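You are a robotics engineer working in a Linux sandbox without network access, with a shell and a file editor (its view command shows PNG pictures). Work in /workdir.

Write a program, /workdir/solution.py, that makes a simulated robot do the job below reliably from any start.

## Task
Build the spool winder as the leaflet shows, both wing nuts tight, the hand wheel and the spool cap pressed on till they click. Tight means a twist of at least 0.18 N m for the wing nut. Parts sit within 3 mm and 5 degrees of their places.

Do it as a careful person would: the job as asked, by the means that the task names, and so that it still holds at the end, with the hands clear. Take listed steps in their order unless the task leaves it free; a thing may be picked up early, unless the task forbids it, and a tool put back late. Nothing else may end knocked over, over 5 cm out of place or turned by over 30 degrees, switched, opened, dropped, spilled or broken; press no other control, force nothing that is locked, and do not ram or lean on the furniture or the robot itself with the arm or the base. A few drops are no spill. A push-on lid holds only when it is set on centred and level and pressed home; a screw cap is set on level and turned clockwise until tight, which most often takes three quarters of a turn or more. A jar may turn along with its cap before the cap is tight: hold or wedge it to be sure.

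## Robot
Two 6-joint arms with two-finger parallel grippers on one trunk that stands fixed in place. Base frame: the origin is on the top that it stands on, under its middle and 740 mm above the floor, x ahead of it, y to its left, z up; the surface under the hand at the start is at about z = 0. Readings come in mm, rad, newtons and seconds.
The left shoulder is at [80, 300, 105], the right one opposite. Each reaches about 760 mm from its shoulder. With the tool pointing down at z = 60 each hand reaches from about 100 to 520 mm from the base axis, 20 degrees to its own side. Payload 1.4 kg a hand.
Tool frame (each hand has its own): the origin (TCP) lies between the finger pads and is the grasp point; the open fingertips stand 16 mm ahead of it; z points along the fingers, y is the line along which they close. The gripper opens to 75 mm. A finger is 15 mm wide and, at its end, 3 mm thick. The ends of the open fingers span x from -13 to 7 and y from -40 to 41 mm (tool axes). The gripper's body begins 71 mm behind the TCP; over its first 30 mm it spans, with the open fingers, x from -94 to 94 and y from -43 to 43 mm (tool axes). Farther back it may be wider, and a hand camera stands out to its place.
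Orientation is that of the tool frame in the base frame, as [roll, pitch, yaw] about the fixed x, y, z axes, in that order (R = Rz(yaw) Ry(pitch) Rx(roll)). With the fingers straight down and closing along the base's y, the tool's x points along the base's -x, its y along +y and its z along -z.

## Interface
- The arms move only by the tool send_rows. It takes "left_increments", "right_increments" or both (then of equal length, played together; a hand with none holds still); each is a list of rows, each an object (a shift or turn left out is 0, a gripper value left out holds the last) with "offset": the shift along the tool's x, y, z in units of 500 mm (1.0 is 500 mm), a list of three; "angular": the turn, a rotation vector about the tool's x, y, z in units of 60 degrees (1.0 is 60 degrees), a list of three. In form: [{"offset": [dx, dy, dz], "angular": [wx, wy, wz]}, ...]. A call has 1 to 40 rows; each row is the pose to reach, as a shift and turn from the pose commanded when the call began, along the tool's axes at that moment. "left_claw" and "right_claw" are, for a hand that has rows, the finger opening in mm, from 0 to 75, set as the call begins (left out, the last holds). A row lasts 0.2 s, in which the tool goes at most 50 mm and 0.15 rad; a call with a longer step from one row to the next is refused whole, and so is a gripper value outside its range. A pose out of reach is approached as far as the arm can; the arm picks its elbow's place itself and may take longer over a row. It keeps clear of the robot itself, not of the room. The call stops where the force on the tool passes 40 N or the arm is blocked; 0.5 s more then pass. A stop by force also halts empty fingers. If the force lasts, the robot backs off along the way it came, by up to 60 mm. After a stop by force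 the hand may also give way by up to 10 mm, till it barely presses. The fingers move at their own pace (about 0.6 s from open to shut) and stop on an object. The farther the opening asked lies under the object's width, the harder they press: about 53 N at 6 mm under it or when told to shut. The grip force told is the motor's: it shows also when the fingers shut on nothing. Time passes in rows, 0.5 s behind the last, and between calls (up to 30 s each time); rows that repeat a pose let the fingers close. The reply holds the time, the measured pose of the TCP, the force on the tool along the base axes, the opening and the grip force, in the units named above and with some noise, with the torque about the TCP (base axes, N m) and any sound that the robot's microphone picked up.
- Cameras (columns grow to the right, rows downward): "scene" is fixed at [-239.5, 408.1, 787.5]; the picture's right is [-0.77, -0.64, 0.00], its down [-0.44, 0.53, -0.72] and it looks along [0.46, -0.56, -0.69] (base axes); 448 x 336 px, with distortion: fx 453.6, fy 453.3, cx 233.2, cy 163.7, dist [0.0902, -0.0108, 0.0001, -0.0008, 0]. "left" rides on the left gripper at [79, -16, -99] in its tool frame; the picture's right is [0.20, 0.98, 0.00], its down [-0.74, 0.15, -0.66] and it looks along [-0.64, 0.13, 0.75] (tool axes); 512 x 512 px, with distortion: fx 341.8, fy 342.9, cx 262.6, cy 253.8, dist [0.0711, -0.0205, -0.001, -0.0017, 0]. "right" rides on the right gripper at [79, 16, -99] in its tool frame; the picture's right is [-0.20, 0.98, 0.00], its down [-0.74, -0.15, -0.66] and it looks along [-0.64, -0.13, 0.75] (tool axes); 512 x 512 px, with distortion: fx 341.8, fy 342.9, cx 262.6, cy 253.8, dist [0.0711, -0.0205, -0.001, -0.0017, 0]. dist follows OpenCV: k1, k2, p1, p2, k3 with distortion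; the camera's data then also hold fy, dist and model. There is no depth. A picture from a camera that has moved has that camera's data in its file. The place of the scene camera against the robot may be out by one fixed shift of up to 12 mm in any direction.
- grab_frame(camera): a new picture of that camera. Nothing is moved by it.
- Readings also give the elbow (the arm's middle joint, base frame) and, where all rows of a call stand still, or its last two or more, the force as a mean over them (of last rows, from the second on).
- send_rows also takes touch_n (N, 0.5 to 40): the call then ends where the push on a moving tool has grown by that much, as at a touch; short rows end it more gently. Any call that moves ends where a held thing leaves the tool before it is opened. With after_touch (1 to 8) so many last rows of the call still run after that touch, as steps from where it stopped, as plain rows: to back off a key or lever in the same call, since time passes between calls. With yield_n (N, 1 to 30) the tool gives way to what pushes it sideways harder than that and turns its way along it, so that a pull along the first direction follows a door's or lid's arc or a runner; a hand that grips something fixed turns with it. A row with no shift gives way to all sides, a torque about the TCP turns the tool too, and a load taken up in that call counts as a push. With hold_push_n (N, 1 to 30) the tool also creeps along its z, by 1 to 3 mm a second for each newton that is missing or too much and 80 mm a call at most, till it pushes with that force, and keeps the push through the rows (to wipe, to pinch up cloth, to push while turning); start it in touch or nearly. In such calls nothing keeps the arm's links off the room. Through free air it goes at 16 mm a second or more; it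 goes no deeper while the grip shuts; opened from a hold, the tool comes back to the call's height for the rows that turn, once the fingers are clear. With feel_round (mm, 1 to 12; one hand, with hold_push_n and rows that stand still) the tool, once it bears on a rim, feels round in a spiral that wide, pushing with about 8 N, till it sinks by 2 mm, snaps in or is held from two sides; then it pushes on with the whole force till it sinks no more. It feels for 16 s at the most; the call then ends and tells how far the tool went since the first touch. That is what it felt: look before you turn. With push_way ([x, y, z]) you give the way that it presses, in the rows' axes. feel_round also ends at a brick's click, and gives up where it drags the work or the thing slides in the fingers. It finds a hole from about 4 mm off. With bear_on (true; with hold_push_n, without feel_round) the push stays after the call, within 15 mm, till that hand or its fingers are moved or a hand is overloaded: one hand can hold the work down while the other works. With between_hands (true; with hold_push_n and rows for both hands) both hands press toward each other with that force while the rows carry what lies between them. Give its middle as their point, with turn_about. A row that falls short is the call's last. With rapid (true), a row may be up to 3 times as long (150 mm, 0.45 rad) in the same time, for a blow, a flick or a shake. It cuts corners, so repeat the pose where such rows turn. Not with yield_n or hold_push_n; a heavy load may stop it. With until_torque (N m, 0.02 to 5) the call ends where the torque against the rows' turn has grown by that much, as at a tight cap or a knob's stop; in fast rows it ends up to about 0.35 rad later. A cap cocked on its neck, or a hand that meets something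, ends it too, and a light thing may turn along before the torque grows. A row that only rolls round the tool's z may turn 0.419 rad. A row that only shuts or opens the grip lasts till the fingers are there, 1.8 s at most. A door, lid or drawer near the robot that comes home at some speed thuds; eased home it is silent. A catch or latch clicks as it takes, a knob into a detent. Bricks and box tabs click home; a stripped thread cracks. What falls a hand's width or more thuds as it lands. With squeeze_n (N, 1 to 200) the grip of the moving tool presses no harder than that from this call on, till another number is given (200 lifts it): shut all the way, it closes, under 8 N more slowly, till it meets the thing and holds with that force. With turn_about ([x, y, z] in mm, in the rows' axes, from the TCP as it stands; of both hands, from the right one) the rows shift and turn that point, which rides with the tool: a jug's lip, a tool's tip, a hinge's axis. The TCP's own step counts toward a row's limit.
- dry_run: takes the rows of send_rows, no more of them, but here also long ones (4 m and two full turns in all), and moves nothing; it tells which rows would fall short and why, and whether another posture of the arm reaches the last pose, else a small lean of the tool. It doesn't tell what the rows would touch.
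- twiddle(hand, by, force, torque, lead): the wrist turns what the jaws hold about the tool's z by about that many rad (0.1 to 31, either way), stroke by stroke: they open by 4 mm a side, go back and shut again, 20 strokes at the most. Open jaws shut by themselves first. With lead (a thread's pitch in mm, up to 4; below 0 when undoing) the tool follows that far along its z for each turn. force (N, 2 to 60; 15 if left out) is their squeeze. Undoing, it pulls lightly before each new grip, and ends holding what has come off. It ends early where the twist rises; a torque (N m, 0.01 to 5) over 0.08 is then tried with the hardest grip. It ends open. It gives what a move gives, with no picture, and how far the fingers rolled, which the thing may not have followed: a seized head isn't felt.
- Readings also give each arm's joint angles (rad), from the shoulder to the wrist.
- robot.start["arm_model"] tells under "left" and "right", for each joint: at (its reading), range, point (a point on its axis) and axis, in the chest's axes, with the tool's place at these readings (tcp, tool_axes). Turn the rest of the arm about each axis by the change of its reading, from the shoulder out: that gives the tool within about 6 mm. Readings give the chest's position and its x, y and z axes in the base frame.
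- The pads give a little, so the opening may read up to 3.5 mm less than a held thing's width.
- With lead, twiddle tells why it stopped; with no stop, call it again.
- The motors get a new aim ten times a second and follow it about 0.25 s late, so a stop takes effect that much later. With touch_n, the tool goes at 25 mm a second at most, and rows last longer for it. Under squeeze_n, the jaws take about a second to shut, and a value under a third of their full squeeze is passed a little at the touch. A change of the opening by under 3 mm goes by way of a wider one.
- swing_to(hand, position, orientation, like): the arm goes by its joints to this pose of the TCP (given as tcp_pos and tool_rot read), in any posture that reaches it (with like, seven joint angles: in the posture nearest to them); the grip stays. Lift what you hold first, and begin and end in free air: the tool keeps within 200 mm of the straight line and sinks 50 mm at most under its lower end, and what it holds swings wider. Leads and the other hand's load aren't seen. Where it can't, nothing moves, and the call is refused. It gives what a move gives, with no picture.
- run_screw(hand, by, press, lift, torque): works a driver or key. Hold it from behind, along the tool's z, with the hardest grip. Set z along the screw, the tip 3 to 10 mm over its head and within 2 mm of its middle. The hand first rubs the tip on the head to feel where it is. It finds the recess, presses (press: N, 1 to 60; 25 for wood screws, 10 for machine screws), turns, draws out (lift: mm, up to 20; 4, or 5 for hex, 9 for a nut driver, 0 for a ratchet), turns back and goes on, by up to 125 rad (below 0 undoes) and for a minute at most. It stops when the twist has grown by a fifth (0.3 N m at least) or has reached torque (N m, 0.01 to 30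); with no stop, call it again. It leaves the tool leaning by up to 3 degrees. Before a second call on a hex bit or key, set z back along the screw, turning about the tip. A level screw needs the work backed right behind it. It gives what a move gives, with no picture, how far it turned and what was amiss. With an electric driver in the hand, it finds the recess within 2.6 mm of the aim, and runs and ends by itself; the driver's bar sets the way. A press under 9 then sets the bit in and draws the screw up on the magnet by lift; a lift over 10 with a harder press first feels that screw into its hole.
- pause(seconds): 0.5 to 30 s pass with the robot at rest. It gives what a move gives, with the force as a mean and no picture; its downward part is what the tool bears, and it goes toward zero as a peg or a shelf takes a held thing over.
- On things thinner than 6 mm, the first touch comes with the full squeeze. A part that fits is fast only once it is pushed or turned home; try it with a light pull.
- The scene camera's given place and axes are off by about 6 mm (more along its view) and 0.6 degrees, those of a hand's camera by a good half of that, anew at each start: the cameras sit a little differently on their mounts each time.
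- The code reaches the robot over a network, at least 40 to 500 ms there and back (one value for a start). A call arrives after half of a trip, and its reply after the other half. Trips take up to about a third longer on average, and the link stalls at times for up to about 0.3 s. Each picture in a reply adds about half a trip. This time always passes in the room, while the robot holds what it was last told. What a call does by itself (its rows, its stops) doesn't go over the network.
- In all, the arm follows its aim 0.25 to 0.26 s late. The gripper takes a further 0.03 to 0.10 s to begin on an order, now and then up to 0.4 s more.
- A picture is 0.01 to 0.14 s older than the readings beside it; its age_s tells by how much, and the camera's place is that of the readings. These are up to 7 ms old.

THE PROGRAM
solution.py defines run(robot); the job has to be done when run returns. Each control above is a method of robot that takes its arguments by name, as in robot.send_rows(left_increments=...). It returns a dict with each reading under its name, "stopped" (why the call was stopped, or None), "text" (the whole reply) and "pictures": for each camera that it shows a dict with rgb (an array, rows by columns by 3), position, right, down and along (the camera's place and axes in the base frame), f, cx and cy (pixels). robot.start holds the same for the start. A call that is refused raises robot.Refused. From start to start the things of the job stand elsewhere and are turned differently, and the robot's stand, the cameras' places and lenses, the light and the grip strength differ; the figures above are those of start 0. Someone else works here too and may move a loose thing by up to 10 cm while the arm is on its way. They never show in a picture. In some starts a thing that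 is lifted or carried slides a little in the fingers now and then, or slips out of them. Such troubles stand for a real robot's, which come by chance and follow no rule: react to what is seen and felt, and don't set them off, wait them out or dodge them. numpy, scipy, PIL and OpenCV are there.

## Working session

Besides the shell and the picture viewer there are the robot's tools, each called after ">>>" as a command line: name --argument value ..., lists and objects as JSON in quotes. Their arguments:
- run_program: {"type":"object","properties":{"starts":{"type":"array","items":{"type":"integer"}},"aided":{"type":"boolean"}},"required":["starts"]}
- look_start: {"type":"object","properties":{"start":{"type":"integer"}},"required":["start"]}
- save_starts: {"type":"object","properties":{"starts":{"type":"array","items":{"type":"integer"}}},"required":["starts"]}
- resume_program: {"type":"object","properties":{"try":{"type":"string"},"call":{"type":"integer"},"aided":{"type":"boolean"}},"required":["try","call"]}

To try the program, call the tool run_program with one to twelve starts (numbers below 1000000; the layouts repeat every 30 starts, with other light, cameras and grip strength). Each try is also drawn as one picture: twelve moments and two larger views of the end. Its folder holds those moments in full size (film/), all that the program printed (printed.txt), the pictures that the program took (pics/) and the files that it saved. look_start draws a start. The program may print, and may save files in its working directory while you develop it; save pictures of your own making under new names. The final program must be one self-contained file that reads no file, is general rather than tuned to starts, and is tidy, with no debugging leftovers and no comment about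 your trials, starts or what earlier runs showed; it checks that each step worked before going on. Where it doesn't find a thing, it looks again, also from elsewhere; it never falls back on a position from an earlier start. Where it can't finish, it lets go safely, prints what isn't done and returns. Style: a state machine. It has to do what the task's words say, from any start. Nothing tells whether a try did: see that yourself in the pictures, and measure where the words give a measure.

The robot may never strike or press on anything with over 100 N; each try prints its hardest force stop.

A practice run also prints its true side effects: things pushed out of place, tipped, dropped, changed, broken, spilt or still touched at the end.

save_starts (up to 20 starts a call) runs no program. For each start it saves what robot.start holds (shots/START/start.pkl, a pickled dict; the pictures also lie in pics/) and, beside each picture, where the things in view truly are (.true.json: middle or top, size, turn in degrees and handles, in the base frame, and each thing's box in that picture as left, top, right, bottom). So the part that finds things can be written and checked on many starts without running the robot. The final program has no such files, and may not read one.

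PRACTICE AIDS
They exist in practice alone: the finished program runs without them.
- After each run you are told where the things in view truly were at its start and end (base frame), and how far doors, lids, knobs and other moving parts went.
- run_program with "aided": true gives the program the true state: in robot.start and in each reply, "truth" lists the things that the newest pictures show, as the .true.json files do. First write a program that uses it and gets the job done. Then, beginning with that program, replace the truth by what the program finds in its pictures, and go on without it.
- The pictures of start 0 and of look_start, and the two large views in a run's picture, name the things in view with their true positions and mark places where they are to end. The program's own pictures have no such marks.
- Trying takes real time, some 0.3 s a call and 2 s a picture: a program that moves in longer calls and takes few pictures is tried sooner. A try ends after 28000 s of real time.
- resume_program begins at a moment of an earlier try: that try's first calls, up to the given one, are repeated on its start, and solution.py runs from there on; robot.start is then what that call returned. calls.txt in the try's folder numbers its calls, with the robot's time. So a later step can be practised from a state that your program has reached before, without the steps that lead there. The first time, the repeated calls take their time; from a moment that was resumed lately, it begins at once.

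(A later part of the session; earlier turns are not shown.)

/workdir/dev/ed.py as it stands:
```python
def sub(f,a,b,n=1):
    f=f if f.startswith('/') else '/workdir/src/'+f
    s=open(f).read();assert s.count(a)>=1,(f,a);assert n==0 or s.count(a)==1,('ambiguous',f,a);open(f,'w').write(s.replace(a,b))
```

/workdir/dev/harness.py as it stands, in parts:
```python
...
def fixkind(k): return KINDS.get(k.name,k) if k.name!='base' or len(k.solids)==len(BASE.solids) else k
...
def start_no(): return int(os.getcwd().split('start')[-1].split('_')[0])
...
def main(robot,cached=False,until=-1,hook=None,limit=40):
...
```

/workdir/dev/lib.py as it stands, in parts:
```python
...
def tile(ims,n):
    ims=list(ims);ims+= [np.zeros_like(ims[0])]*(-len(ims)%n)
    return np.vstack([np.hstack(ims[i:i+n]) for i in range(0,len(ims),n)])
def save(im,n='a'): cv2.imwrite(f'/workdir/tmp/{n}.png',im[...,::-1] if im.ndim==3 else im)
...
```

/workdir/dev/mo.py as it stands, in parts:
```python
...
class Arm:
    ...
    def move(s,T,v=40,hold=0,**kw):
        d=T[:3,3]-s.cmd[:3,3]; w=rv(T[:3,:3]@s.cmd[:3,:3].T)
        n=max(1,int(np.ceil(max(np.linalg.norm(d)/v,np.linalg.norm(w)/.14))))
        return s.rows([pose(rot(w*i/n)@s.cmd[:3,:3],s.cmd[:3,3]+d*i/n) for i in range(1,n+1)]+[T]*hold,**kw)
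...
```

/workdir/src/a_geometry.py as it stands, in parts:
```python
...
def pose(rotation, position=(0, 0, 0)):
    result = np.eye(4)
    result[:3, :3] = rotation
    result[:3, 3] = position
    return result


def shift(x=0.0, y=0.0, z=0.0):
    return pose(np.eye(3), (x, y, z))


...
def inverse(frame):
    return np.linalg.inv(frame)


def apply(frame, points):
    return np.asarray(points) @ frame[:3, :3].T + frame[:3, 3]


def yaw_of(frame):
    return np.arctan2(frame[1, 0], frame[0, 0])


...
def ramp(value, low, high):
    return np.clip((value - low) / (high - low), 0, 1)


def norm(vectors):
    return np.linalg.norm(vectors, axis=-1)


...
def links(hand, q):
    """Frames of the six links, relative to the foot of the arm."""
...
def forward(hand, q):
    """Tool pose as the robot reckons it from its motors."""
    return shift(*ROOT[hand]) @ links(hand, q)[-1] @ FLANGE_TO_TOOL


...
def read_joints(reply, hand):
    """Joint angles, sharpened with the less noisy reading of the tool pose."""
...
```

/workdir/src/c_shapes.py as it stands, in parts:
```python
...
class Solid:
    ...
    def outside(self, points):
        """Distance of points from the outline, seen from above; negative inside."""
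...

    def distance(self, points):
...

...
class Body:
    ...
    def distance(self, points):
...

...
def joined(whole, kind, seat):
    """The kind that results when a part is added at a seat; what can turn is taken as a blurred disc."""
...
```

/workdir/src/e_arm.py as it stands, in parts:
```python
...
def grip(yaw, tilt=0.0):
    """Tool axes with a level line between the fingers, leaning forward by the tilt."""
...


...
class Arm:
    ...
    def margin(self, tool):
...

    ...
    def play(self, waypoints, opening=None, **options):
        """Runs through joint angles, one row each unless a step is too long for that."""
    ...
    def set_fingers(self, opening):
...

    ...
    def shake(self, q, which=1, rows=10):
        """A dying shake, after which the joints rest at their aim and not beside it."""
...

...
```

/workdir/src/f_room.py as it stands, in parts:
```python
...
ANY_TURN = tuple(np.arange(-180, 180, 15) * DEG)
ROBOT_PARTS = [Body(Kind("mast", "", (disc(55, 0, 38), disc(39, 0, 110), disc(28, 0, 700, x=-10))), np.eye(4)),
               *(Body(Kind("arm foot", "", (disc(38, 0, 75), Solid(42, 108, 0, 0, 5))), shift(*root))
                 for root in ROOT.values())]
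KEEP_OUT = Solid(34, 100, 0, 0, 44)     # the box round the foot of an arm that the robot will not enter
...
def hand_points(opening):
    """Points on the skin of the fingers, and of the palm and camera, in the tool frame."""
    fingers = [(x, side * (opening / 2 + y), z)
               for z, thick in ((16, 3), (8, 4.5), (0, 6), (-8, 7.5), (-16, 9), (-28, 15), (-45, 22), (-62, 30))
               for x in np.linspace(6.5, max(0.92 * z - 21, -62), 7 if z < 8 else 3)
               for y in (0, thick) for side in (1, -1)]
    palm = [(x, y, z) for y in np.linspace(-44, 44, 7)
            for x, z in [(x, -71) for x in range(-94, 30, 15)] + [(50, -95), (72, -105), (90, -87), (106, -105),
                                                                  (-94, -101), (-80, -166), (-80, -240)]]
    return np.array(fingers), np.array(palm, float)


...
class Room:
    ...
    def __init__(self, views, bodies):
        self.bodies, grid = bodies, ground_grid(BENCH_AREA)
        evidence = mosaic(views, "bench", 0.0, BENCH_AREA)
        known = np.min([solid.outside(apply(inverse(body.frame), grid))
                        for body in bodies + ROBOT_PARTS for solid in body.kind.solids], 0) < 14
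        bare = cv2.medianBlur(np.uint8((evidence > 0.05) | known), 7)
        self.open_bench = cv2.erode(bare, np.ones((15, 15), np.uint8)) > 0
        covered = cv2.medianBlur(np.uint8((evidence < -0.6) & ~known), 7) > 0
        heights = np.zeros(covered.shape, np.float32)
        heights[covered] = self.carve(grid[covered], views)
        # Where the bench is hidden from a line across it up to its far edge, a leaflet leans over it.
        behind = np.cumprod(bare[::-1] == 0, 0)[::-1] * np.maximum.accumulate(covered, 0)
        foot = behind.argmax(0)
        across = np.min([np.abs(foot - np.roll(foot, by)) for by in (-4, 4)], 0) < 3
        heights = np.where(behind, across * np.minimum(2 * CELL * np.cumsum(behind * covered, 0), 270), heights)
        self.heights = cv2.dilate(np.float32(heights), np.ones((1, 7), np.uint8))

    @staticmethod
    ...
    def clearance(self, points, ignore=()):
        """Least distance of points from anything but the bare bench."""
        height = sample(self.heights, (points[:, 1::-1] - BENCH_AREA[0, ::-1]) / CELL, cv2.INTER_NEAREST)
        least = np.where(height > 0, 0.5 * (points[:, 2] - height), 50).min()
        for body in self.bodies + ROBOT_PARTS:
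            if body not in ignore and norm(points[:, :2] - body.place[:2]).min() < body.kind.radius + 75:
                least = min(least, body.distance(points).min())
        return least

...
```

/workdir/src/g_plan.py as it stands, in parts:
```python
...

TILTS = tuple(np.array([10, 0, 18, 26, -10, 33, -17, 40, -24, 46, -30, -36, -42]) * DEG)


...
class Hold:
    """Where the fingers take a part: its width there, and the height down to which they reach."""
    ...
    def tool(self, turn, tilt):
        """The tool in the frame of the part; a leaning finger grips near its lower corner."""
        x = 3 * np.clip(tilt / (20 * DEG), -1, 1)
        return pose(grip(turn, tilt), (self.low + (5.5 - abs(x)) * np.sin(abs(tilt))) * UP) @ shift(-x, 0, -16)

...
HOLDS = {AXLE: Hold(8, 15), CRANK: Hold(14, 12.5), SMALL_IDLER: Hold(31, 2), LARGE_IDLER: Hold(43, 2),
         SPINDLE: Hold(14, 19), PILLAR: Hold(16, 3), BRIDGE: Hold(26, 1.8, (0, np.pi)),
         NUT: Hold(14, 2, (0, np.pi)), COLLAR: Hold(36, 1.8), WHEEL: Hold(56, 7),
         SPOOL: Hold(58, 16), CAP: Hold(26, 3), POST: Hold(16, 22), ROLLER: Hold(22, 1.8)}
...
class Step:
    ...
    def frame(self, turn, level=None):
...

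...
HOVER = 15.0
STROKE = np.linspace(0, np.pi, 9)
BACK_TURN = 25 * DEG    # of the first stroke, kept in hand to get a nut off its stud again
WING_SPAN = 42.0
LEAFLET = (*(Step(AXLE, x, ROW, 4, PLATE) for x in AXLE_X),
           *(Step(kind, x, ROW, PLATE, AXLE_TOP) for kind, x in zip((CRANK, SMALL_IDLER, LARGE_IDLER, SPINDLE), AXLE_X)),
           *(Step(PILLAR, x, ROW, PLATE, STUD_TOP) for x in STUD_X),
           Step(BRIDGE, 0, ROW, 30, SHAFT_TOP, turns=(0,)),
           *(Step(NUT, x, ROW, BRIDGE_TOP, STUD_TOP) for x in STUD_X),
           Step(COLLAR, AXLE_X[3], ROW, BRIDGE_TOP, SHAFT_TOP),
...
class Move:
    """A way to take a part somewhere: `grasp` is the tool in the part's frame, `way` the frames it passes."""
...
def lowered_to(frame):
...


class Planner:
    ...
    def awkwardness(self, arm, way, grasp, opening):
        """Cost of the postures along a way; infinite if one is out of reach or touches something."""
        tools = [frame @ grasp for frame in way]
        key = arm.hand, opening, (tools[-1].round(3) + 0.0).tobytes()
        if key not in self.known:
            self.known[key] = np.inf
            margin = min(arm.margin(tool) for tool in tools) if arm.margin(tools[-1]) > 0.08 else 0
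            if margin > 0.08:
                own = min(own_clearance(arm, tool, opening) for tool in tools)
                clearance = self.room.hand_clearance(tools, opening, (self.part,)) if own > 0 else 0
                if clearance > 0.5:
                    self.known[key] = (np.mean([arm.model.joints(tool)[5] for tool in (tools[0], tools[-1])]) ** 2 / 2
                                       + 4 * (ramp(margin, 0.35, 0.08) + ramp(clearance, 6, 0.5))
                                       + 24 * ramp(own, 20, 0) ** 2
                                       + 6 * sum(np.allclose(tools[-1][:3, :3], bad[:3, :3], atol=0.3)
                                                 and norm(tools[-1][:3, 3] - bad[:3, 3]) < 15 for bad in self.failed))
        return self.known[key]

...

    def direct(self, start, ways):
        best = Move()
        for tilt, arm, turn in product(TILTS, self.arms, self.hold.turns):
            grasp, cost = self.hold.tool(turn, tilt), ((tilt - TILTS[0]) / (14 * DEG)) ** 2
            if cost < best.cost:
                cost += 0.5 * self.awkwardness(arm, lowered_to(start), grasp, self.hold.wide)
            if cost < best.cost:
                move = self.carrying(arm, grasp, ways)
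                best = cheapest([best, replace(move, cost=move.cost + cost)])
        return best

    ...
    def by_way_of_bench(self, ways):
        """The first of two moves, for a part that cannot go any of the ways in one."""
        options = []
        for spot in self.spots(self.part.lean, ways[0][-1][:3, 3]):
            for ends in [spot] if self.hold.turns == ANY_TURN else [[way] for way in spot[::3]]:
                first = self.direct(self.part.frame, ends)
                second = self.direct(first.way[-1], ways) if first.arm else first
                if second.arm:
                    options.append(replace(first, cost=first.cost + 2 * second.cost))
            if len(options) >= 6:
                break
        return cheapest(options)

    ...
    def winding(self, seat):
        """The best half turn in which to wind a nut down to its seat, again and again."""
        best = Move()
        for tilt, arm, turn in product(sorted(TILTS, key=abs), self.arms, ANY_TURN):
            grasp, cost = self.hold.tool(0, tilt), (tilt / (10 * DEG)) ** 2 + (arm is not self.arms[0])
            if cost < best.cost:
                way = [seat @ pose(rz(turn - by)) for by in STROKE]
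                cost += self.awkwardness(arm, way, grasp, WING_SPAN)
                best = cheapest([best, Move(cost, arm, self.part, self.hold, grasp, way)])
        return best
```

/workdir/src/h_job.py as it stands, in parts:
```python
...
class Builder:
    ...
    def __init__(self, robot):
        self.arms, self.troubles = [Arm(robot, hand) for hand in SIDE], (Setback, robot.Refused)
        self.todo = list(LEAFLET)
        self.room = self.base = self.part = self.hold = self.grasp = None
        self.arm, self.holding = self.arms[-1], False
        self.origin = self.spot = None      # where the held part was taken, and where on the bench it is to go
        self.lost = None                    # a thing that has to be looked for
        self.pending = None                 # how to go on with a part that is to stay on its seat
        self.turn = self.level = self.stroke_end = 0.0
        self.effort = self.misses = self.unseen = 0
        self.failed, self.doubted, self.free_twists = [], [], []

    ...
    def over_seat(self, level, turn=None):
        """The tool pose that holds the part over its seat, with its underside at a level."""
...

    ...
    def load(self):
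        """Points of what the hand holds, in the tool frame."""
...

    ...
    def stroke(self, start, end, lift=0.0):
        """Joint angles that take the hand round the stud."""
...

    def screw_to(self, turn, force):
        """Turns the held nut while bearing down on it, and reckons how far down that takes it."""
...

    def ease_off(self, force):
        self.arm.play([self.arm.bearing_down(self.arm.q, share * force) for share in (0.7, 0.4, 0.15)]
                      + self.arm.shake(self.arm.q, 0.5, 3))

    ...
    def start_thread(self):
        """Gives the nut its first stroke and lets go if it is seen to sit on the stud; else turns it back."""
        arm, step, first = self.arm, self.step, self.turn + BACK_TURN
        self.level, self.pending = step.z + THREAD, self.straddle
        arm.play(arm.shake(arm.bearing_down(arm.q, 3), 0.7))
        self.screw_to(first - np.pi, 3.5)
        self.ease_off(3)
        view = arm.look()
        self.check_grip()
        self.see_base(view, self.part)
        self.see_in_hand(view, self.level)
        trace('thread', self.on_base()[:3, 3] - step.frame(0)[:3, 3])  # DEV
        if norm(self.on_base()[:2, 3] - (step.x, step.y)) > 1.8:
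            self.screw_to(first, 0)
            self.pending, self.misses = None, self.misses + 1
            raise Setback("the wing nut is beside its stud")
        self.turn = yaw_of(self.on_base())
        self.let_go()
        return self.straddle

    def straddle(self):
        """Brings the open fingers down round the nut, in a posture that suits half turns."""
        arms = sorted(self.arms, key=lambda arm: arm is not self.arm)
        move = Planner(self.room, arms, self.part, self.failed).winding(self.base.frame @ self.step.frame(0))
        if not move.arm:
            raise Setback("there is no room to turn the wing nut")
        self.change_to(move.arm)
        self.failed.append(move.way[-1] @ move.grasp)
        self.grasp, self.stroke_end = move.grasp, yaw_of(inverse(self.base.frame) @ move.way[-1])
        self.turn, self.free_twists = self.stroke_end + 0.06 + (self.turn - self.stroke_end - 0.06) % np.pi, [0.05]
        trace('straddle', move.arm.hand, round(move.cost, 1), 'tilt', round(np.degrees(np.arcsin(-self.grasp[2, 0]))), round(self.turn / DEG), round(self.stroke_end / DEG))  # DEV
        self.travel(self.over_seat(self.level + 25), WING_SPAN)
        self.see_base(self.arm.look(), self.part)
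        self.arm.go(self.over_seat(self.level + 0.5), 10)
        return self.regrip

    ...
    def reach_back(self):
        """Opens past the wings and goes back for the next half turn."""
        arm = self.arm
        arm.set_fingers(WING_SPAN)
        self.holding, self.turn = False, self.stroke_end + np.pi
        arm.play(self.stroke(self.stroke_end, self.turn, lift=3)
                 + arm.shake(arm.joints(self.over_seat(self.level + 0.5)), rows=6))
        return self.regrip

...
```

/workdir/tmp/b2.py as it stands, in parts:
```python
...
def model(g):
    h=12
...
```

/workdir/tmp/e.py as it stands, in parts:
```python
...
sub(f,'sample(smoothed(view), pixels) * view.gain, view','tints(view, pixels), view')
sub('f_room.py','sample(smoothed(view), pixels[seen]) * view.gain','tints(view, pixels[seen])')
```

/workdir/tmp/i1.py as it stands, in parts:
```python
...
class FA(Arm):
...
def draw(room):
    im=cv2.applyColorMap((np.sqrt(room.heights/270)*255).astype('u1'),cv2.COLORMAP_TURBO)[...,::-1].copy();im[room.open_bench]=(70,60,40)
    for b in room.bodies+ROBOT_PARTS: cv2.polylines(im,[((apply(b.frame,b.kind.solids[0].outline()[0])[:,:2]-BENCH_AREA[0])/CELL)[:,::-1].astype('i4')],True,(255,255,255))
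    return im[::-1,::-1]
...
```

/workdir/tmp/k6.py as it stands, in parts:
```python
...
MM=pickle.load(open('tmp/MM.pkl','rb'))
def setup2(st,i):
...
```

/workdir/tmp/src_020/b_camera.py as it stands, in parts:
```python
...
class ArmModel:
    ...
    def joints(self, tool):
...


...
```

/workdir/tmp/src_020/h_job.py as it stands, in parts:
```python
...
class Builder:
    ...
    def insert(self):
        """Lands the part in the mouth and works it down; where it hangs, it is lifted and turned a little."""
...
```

View /workdir/tmp/a.png

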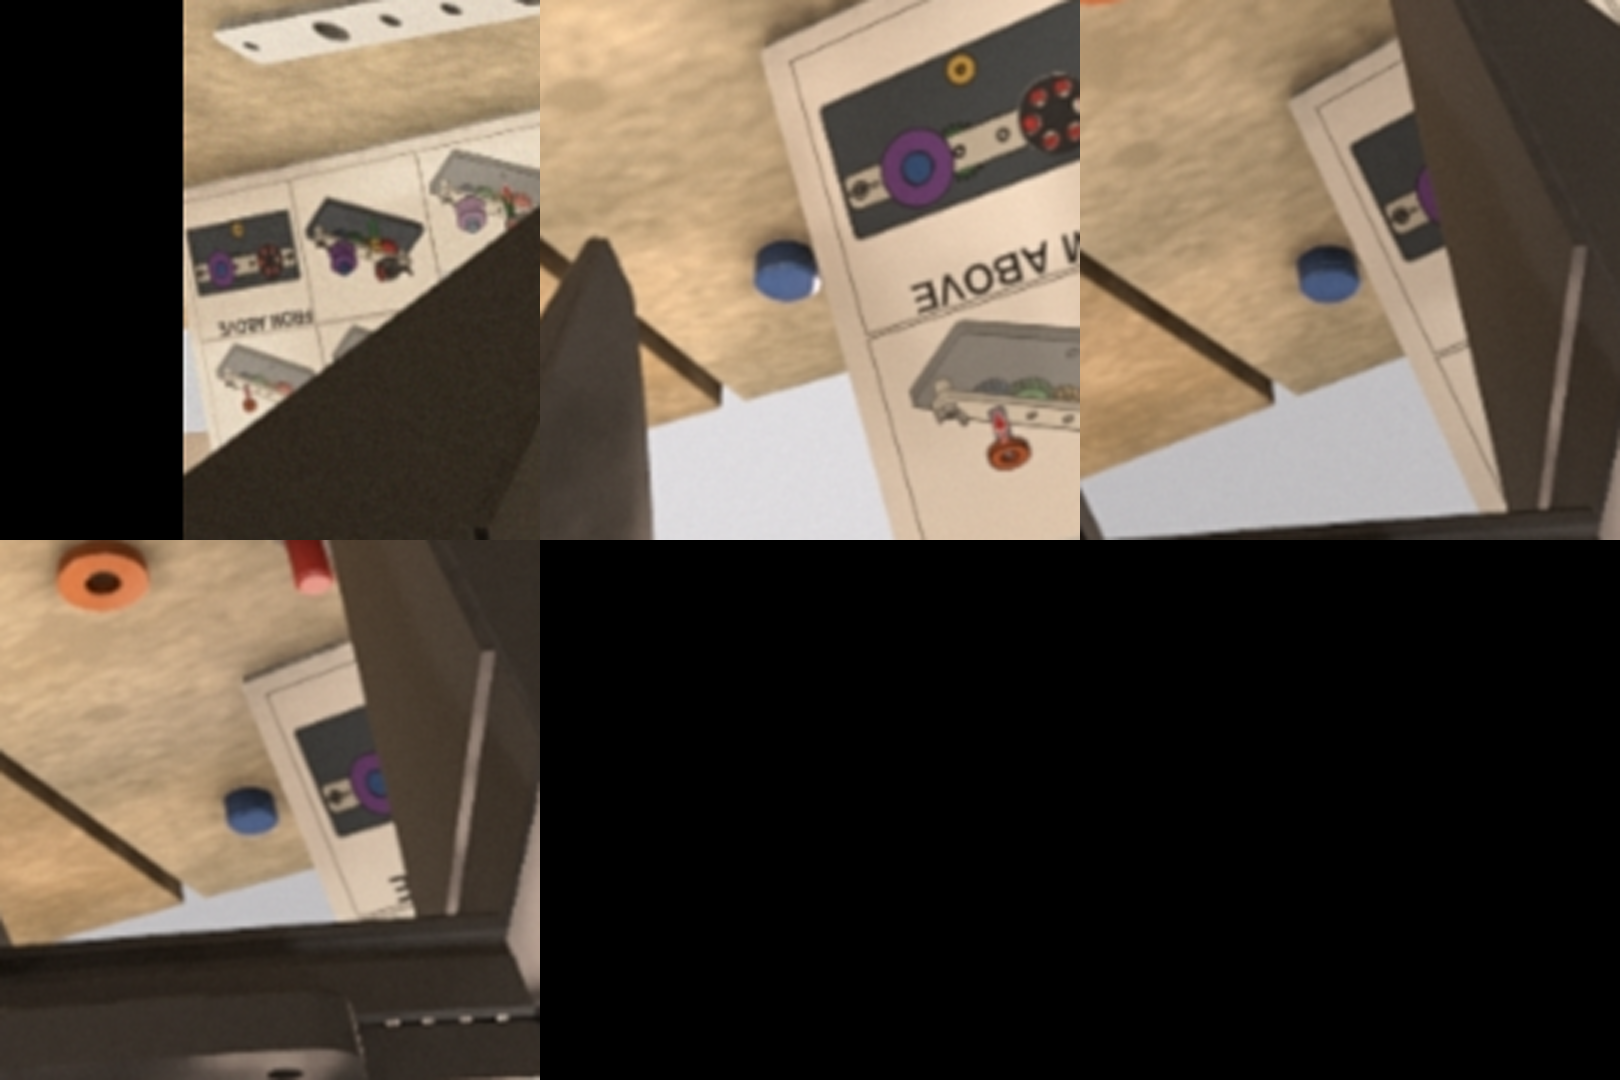

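```bash
cd /workdir && ls runs/020_start4/ runs/020_start4/film 2>/dev/null | head -60; ls runs | tail -50; cat > tmp/k10.py <<'E'
import sys; sys.path.insert(0,'tmp')
from i1 import *
ims=[]
for st in (1,2,3,5):
  S=pickle.load(open(f'shots/{st}/start.pkl','rb'));p=S['pictures']['scene']
  for hand in SIDE:
    T=forward(hand,read_joints(S,hand));R=np.array([p['right'],p['down'],p['along']])
    pr=lambda P:cv2.projectPoints((P-p['position'])@R.T,np.zeros(3),np.zeros(3),np.array([[p['f'],0,p['cx']],[0,p['fy'],p['cy']],[0,0,1]]),np.array(p['dist']))[0][:,0]
    c=pr(apply(T,[[0,0,-70.]]))[0];r=55;k=400/2/r
    im=cv2.warpAffine(p['rgb'],np.array([[1/k,0,c[0]-r],[0,1/k,c[1]-r]]),(400,400),flags=cv2.INTER_CUBIC|cv2.WARP_INVERSE_MAP)
    for P,col in zip(hand_points(75),((0,255,0),(255,0,255))):
        for u in (pr(apply(T,P))-c+r)*k: cv2.circle(im,tuple(u.astype(int)),1,col,-1)
    ims.append(im)
save(tile(ims,4))
E
python3 tmp/k10.py
```

```text
009_start9
010_start0
010_start5
010_start8
011_start0
011_start5
012_start0
013_start0
013_start1
013_start10
013_start11
014_start11
015_start11
016_start10
017_start11
018_start1
018_start11
018_start3
018_start4
018_start5
018_start6
019_start11
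020_start12
020_start13
020_start14
020_start16
020_start18
020_start19
020_start20
020_start21
020_start22
020_start23
020_start26
020_start28
021_start0
021_start1
021_start2
022_start0
022_start1
022_start11
022_start2
022_start3
022_start5
022_start7
022_start8
023_start0
023_start1
023_start2
023_start3
023_start4
```

View /workdir/tmp/a.png

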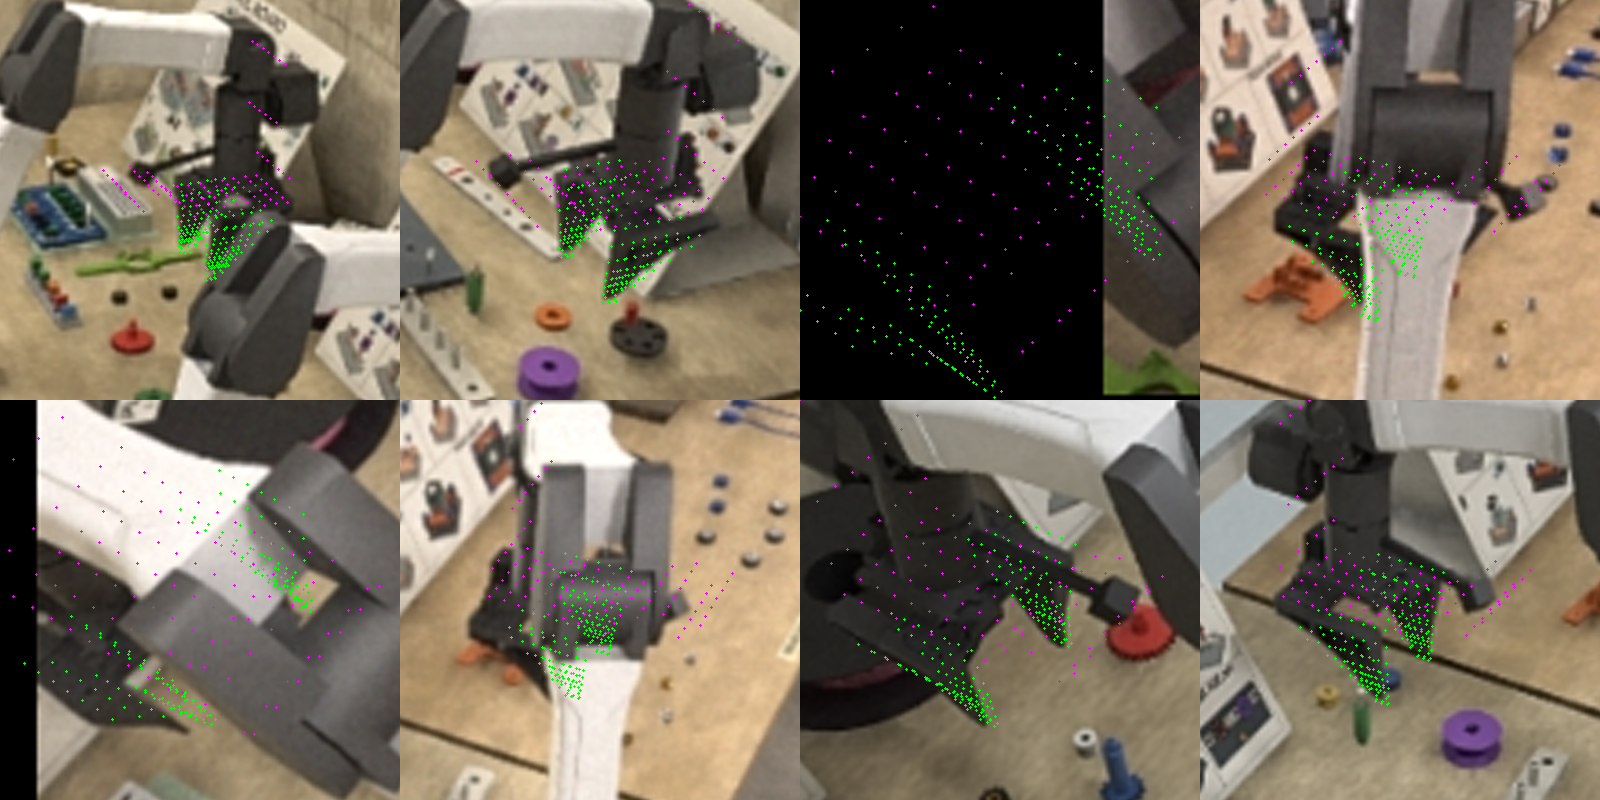

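```bash
cd /workdir && python3 - <<'E'
import sys; sys.path.insert(0,'dev')
from ed import sub
sub('f_room.py','''        known = np.min([solid.outside(apply(inverse(body.frame), grid))
                        for body in bodies + ROBOT_PARTS for solid in body.kind.solids], 0) < 14
        bare = cv2.medianBlur(np.uint8((evidence > 0.05) | known), 7)''','''        apart = np.min([solid.outside(apply(inverse(body.frame), grid))
                        for body in bodies + ROBOT_PARTS for solid in body.kind.solids], 0)
        bare = cv2.medianBlur(np.uint8((evidence > 0.05) | (apart < 14)), 7)''')
sub('f_room.py','(evidence < -0.6) & ~known)','(evidence < -0.6) & (apart > 22))')
sub('f_room.py','''        self.heights = cv2.dilate(np.float32(heights), np.ones((1, 7), np.uint8))
''','''        # The sides of these things are uncertain, so the map has a wide, a middling and a narrow layer.
        self.heights = np.dstack([cv2.morphologyEx(np.float32(heights), change, np.ones((1, size), np.uint8))
                                  for change, size in ((cv2.MORPH_DILATE, 9), (cv2.MORPH_DILATE, 3), (cv2.MORPH_ERODE, 5))])
''')
sub('f_room.py','''        least = np.where(height > 0, 0.5 * (points[:, 2] - height), 50).min()''','''        least = np.where(height > 0, np.maximum(0.5 * (points[:, 2:] - height), (3, 1.2, 0)), 50).min()''')
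sub('g_plan.py','''+ 4 * (ramp(margin, 0.35, 0.08) + ramp(clearance, 6, 0.5))
                                       + 24''','''+ 4 * ramp(margin, 0.35, 0.08) + 5 * ramp(clearance, 6, 0) / clearance
                                       + 24''')
sub('/workdir/tmp/i1.py','room.heights/270','room.heights[...,1]/270')
E
grep -n "def sample" -A12 src/b_camera.py; grep -n "CELL\b.*=\|BENCH_AREA =" src/*.py | head -4; cat > tmp/k2.py <<'E'
import sys; sys.path.insert(0,'tmp')
from i1 import *
def terms(room,arm,tools,op,part):
    m=min(arm.margin(t) for t in tools)
    if m<0.03: return None
    fingers,palm=hand_points(round(op));R=[]
    for tool in tools:
        q=arm.joints(tool);F=forward(arm.hand,q)
        def up(P):
            o=[]
            for an in (q,q+arm.model.errors[:6]):
                fr=links(arm.hand,an);l=apply(inverse(fr[1])@fr[-1]@FLANGE_TO_TOOL,P);o.append(norm(l-np.clip(l[:,2:],0,264)*UP).min())
            return min(o)
        root=ROOT['left' if tool[1,3]>0 else 'right']
        R.append([KEEP_OUT.distance(apply(F,fingers)-root).min(),KEEP_OUT.distance(apply(F,palm)-root).min(),up(fingers)-41,up(palm[palm[:,0]<40])-32,up(np.array([(86,-20*SIDE[arm.hand],-120)]))-50,norm(apply(F,np.vstack([fingers,palm]))[:,:2]-ROOT[arm.hand][:2]*(1,-1)).min()-94,room.clearance(apply(tool,fingers),(part,)),min(room.clearance(apply(tool,palm),(part,)),apply(tool,palm)[:,2].min()-3)])
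    return np.r_[(m-.08)*100,np.min(R,0)]
def show(tag,C):
    C=sorted([c for c in C if c[-1] is not None],key=lambda c:-c[-1].min());print(tag)
    for c in C[:3]: print('   ',c[0].hand,round(c[1]/DEG),round(c[2]/DEG),c[-1].round())
def setup(st,i):
    V,M,T=load(st);room=pickle.load(open(f'tmp/R{st}.pkl','rb'))
    for x in room.bodies: x.kind=harness.fixkind(x.kind)
    base=next(b for b in room.bodies if b.kind is BASE)
    for s in LEAFLET[:i]:
        room.bodies.remove(next(b for b in room.bodies if b.kind is s.kind));base.kind=joined(base.kind,s.kind,s.frame(0))
    return room,base,[FA(h,M[h]) for h in M],LEAFLET[i]
if __name__=='__main__':
  print('joint box-f box-p up-f up-p up-cam other room-f room-p')
  for st,i in ((4,16),(6,16),(7,12)):
    room,base,arms,s=setup(st,i);p=next(b for b in room.bodies if b.kind is s.kind);h=HOLDS[s.kind]
    print('==',st,s.kind.name,p.place,'seat',(base.frame@s.frame(0))[:3,3])
    if s.kind is not NUT: show('pick',[(a,t,w,terms(room,a,[f@h.tool(w,t) for f in lowered_to(p.frame)],h.wide,p)) for a in arms for t in TILTS for w in h.turns])
    else:
      for a in arms: show('wind',[(a,t,w,terms(room,a,[base.frame@s.frame(w-by)@h.tool(0,t) for by in STROKE],42,p)) for t in TILTS for w in s.turns])
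E
timeout 550 python3 tmp/i1.py 4 6 7; python3 tmp/k2.py
```

```text
17:def sample(image, pixels, how=cv2.INTER_LINEAR):
18-    """Image values at pixel places of any shape; zero outside the image."""
19-    flat = np.asarray(pixels, np.float32).reshape(-1, 2)
20-    rows = np.resize(flat, (len(flat) // 512 + 1, 512, 2))
21-    values = cv2.remap(image, rows, None, how).reshape((-1,) + image.shape[2:])
22-    return values[:len(flat)].reshape(pixels.shape[:-1] + image.shape[2:])
23-
24-
25-class View:
26-    """One picture of a hand camera, with the place it was taken from."""
27-
28-    def __init__(self, picture, hand, q, opening):
29-        self.rgb, self.hand, self.q, self.opening = np.asarray(picture["rgb"], np.uint8), hand, q, opening
src/d_finding.py:3:CELL = 2.5
src/d_finding.py:4:BENCH_AREA = np.array([(20.0, -780.0), (700.0, 520.0)])
src/d_finding.py:43:    return np.stack(np.meshgrid(*(np.arange(low, high, CELL) for low, high in area.T), 0.0, indexing="ij"), -1)[:, :, 0]
4 12s  cap:r40/6.8
6 15s  cap:NONE[ 122. -361.]
7 18s  bri:r-17/10.0 nut:Fl10/14.0[250.   0.]>r-0/6.9WNONE
joint box-f box-p up-f up-p up-cam other room-f room-p
== 4 spool cap [ 623. -523.    0.] seat [ 338.5 -271.5   72.8]
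pick
    right 40 0 [ 40. 484. 384. 309. 229. 235. 789.   1.   3.]
    right 40 15 [  8. 476. 389. 269. 217. 213. 823.   1.   1.]
    right 46 0 [ 67. 479. 382. 335. 223. 272. 788.   1.   3.]
== 6 spool cap [ 121.5 -361.     0. ] seat [ 364.31 -387.58   72.8 ]
pick
    right -42 -30 [ 16.  -5.  38.  21.  41.  -3. 530.   2.   5.]
    right -42 -15 [ 18.   1.  39.  16.  33.  -7. 525.  -2.   5.]
    right -36 -45 [ 19. -10.  34.  25.  41.  -5. 526.   1.  18.]
== 7 wing nut [306.5 200.    0. ] seat [  79.14 -157.09   37.9 ]
wind
    left 26 165 [ -1.   9.  74. 194. 168. 209. -18.   2.  -5.]
    left 26 -180 [ -3.   9.  71. 191. 166. 209. -18.   2.  -5.]
    left 18 165 [  6.   9.  80. 208. 172. 186. -29.   2.  13.]
wind
    right 0 -15 [ 32.  19.  84.  36.  47.  10. 256.  -0.  35.]
    right 0 -45 [ 26.  14.  84.  18.  37.   8. 256.  -1.  34.]
    right 0 -30 [ 29.  15.  84.  31.  47.   8. 255.  -1.  33.]
```

```bash
cd /workdir && timeout 250 python3 tmp/i1.py 10 11 20 && cat > tmp/k11.py <<'E'
import sys; sys.path.insert(0,'tmp')
from k6 import *
for st,i in [(6,16),(20,16),(10,16)][int(sys.argv[1])::2]:
  room,base,s,p=setup2(st,i);hand='right'
  for off,low,op,rolls in ((0,3,40,(0,)),(6,1.5,40,(0,)),(6,1.5,36,(0,)),(8,1.5,36,(0,)),(0,3,40,(-8,8)),(6,3,38,(-8,8))):
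    h=replace(HOLDS[s.kind],low=low);R=[]
    for M in MM:
        a=FA(hand,M[hand]);C=[(t,w,terms(room,a,[f@shift(*rz(w)@(off,0,0))@h.tool(w,t)@shift(z=16)@pose(rx(r*DEG))@shift(z=-16) for f in lowered_to(p.frame)[::2]],op,p)) for t in TILTS if t<-.2 for w in ANY_TURN[6:16] for r in rolls]
        C=[(t,w,c+(6,0,0,0,0,0,0,5,5)) for t,w,c in C if c is not None]
        R.append(max(C,key=lambda c:c[-1].min()) if C else (0,0,np.array([-99.])))
    R.sort(key=lambda c:c[-1].min());print(st,off,low,op,rolls,np.array([c[-1].min() for c in R]).round()[[0,1,2,4,6,12,23]],'worst',round(R[0][0]/DEG),round(R[0][1]/DEG),R[0][2].round(),flush=True)
E
(timeout 300 python3 tmp/k11.py 0 > tmp/o0.txt 2>&1 &  timeout 300 python3 tmp/k11.py 1 > tmp/o1.txt 2>&1; wait); cat tmp/o0.txt tmp/o1.txt
```

```text
10 16s  nut:Fl18/2.3[450.   0.]>r18/0.7Wr-0/1.7 cap:r-24/14.1
11 12s  pos:r-0/4.1
20 15s  pil:MISSING nut:Fl-17/4.7[200.  50.]>r10/0.0Wr10/2.9 cap:r-17/11.3
6 0 3 40 (0,) [-5. -2. -0.  3.  3.  6.  9.] worst -42 -30 [ 22.  -5.  38.  21.  41.  -3. 530.   7.  10.]
6 6 1.5 40 (0,) [ 0.  3.  5.  8.  8.  8. 11.] worst -42 -30 [ 23.   0.  37.  27.  47.   1. 534.   8.   9.]
6 6 1.5 36 (0,) [ 1.  3.  5.  8.  8.  8. 11.] worst -42 -30 [ 23.   1.  37.  27.  47.   1. 534.   8.   9.]
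6 8 1.5 36 (0,) [ 2.  4.  6.  8.  8.  9. 12.] worst -42 -30 [ 22.   3.  37.  28.  48.   2. 535.   8.   9.]
6 0 3 40 (-8, 8) [ 1.  2.  6.  8.  9. 11. 12.] worst -42 15 [ 25.   5.  41.   4.  16.   1. 520.   6.   5.]
6 6 3 38 (-8, 8) [ 3.  5.  7. 10. 11. 12. 16.] worst -36 15 [ 26.  12.  43.   5.  16.   3. 521.   8.  18.]
10 0 3 40 (0,) [ 7.  7. 10. 11. 12. 16. 18.] worst -42 -60 [ 24.   7.  19.   9.  23.   8. 510.  17.  10.]
10 6 1.5 40 (0,) [ 9.  9. 12. 14. 14. 18. 21.] worst -42 -45 [ 24.  11.  32.  17.  35.  10. 502.  23.   9.]
10 6 1.5 36 (0,) [ 9.  9. 14. 14. 15. 19. 21.] worst -42 -45 [ 24.  12.  32.  17.  35.  10. 502.  24.   9.]
10 8 1.5 36 (0,) [ 9.  9. 15. 15. 16. 20. 22.] worst -42 -60 [ 24.  12.  23.  16.  31.  12. 517.  22.   9.]
10 0 3 40 (-8, 8) [ 9. 12. 14. 15. 16. 17. 19.] worst -36 -45 [ 25.  10.  37.   9.  26.  15. 472.  17.  18.]
10 6 3 38 (-8, 8) [14. 14. 18. 19. 20. 21. 22.] worst -36 -45 [ 25.  15.  39.  14.  31.  16. 477.  18.  18.]
20 0 3 40 (0,) [ 3.  6.  9. 10. 10. 13. 15.] worst -42 -45 [ 22.   3.  31.  29.  48.   6. 529.  16.  10.]
20 6 1.5 40 (0,) [ 7.  9. 10. 12. 13. 16. 18.] worst -42 -45 [ 22.   7.  36.  34.  53.  10. 534.  20.   9.]
20 6 1.5 36 (0,) [ 8.  9. 11. 13. 14. 17. 18.] worst -42 -45 [ 22.   8.  36.  33.  53.  10. 534.  21.   9.]
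20 8 1.5 36 (0,) [ 9.  9. 13. 14. 15. 18. 19.] worst -42 -45 [ 21.  10.  36.  35.  55.  12. 535.  23.   9.]
20 0 3 40 (-8, 8) [ 6.  8. 10. 12. 13. 16. 18.] worst -36 -45 [ 24.   6.  38.  28.  43.   7. 504.  17.  18.]
20 6 3 38 (-8, 8) [10. 11. 14. 15. 16. 18. 20.] worst -36 -45 [ 24.  11.  38.  32.  48.  10. 508.  22.  18.]
```

```bash
cd /workdir && python3 - <<'E'
import sys; sys.path.insert(0,'dev')
from ed import sub
sub('f_room.py','''               for z, thick in ((16, 3), (8, 4.5), (0, 6), (-8, 7.5), (-16, 9), (-28, 15), (-45, 22), (-62, 30))
               for x in np.linspace(6.5, max(0.92 * z - 21, -62), 7 if z < 8 else 3)
               for y in (0, thick) for side in (1, -1)]''','''               for z in (16, 8, 0, -8, -16, -22, -28, -36, -47, -62)
               for x in np.linspace(6.5, 0.92 * z - 21, 7 if z < 8 else 3)
               for y in (0, np.interp(z, (-62, -16, 16), (30, 9, 3))) for side in (1, -1)]''')
sub('g_plan.py','''TILTS = tuple(np.array([10, 0, 18, 26, -10, 33, -17, 40, -24, 46, -30, -36, -42]) * DEG)
''','''TILTS = tuple(np.array([10, 0, 18, 26, -10, 33, -17, 40, -24, 46, -30, -36]) * DEG)
PINCH = -42 * DEG       # the tilt at which the very tips get a part away from the foot of the arm
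''')
sub('g_plan.py','''        return pose(grip(turn, tilt), (self.low + (5.5 - abs(x)) * np.sin(abs(tilt))) * UP) @ shift(-x, 0, -16)''',
'''        place = (self.low + (5.5 - abs(x)) * np.sin(abs(tilt))) * UP + (tilt == PINCH) * rz(turn) @ (6, 0, -1.5)
        return pose(grip(turn, tilt), place) @ shift(-x, 0, -16)''')
sub('g_plan.py','''    def direct(self, start, ways):
        best = Move()
        for tilt, arm, turn in product(TILTS, self.arms''','''    def direct(self, start, ways, tilts=TILTS):
        best = Move()
        for tilt, arm, turn in product(tilts, self.arms''')
sub('g_plan.py','first = self.direct(self.part.frame, ends)','first = self.direct(self.part.frame, ends, (*TILTS, PINCH))')
sub('g_plan.py','''                                                             for by in STROKE]''','''                                                             for by in np.linspace(0, FIRST_STROKE, 10)]''')
sub('g_plan.py','''STROKE = np.linspace(0, np.pi, 9)
''','''FIRST_STROKE = 135 * DEG
''')
sub('g_plan.py','''WING_SPAN = 42.0
''','''PAST_WINGS = 42.0       # opening with which the fingers pass the wings of a nut
WING_TIPS = Hold(30, 2)
''')
sub('g_plan.py','''        """The best half turn in which to wind a nut down to its seat, again and again."""
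        best = Move()
        for tilt, arm, turn in product(sorted(TILTS, key=abs), self.arms, ANY_TURN):
            grasp, cost = self.hold.tool(0, tilt), (tilt / (10 * DEG)) ** 2 + (arm is not self.arms[0])
            if cost < best.cost:
                way = [seat @ pose(rz(turn - by)) for by in STROKE]
                cost += self.awkwardness(arm, way, grasp, WING_SPAN)''','''        """The best half turn, or else quarter turn, in which to wind a nut down to its seat, again and again."""
        best = Move()
        for quarters, tilt, arm, turn in product((2, 1), sorted(TILTS, key=abs), self.arms, ANY_TURN):
            cost = (tilt / (10 * DEG)) ** 2 + (arm is not self.arms[0]) + 10 * (quarters == 1)
            if cost < best.cost:
                grasp = self.hold.tool(0, tilt)
                way = [seat @ pose(rz(turn - i * np.pi / 14)) for i in range(7 * quarters + 1)]
                cost += self.awkwardness(arm, way, grasp, PAST_WINGS)''')
sub('g_plan.py','key = arm.hand, opening, (tools[-1]','key = arm.hand, opening, len(way), (tools[-1]')
sub('h_job.py','WING_SPAN','PAST_WINGS',0)
sub('h_job.py','self.screw_to(first - np.pi, 3.5)','self.screw_to(first - FIRST_STROKE, 3.5)')
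sub('h_job.py','self.turn = self.level = self.stroke_end = 0.0','self.turn = self.level = self.stroke_end = self.stroke_length = 0.0')
sub('h_job.py','''        self.grasp, self.stroke_end = move.grasp, yaw_of(inverse(self.base.frame) @ move.way[-1])
        self.turn, self.free_twists = self.stroke_end + 0.06 + (self.turn - self.stroke_end - 0.06) % np.pi, [0.05]
''','''        start, self.stroke_end = (yaw_of(inverse(self.base.frame) @ move.way[i]) for i in (0, -1))
        self.grasp, self.stroke_length, self.free_twists = move.grasp, (start - self.stroke_end) % (2 * np.pi), [0.05]
        self.shift_grasp(np.ceil((self.stroke_end + 0.06 - self.turn) / self.stroke_length))
''')
sub('h_job.py',"round(self.stroke_end / DEG))  # DEV","round(self.stroke_end / DEG), 'length', round(self.stroke_length / DEG))  # DEV")
sub('h_job.py','in a posture that suits half turns.','in a posture that suits the strokes.')
sub('h_job.py','''        """Opens past the wings and goes back for the next half turn."""
        arm = self.arm
        arm.set_fingers(PAST_WINGS)
        self.holding, self.turn = False, self.stroke_end + np.pi
        arm.play(self.stroke(self.stroke_end, self.turn, lift=3)
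                 + arm.shake(arm.joints(self.over_seat(self.level + 0.5)), rows=6))
''','''        """Opens past the wings and goes back for the next stroke."""
        arm = self.arm
        arm.set_fingers(PAST_WINGS)
        self.holding, back = False, self.stroke(self.turn, self.turn + self.stroke_length, lift=3)
        self.shift_grasp(1)
        arm.play(back + arm.shake(arm.joints(self.over_seat(self.level + 0.5)), rows=6))
''')
sub('h_job.py','''    def ease_off(self, force):''','''    def shift_grasp(self, strokes):
        """Moves the grasp back round the nut; after an odd quarter turn it is on the tips of the wings."""
        angle = strokes * self.stroke_length
        self.grasp, self.stroke_end = pose(rz(angle)) @ self.grasp, self.stroke_end - angle
        self.hold = HOLDS[NUT] if abs(self.grasp[1, 1]) > 0.5 else WING_TIPS

    def ease_off(self, force):''')
E
(timeout 570 python3 tmp/i1.py 0 1 2 3 4 5 6 7 8 9 10 11 > tmp/o0.txt 2>&1 &  timeout 570 python3 tmp/i1.py 12 13 14 16 18 19 20 21 22 23 26 28 > tmp/o1.txt 2>&1; wait); cat tmp/o0.txt tmp/o1.txt
```

```text
0 16s  pil:l40/6.8 nut:Fl26/1.9[450. -50.]>r10/0.2Wr10/2.9
1 17s 
2 14s  nut:Fl10/0.6[350. -50.]>r10/0.2Wr10/2.9
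3 16s  nut:Fl26/2.6[ 200. -150.]>r10/0.1Wr10/2.9
4 13s  cap:r40/6.8
5 17s 
6 18s  cap:Fr-42/29.1[ 200. -450.]>r10/0.4
7 23s  bri:r-17/10.0 nut:Fl10/6.9[200.   0.]>r-10/3.2Wr-10/13.0
8 14s  nut:l33/4.9Wr10/4.7
9 17s  axl:r-17/6.1 pil:r40/5.9 bri:r-0/7.1
10 14s  cap:r-24/14.7
11 16s  pos:r-0/4.1
12 17s 
13 14s  cap:r40/5.4
14 13s 
16 14s  nut:r-10/5.8Wr10/2.9
18 14s 
19 20s  nut:Fl10/1.1[200.  50.]>r18/0.5Wr10/4.1
20 19s  pil:MISSING nut:r40/5.8Wr10/3.7 cap:r-17/11.3
21 14s  rol:r-10/4.0
22 14s  idl:r-0/5.0 spo:r40/4.7
23 14s 
26 15s 
28 17s  pil:l-24/12.7 nut:Fl10/1.0[250.  50.]>r10/0.1Wr10/3.7
```

```bash
cd /workdir && cat > solution.py <<'E'
import sys; sys.path.insert(0,'/workdir/dev')
import harness,lib
T0=lib.TILTS
def hook(b,st):
    if b.setbacks>5: raise SystemExit('setbacks')
    want={1:46,5:-36}.get(harness.start_no())
    lib.TILTS=tuple(sorted(T0,key=lambda t:abs(t-want*lib.DEG))) if want and st.__name__=='choose' else T0
    return st
def run(robot): harness.main(robot,cached=True,hook=hook,limit=58)
E
```

```text
(no output)
```

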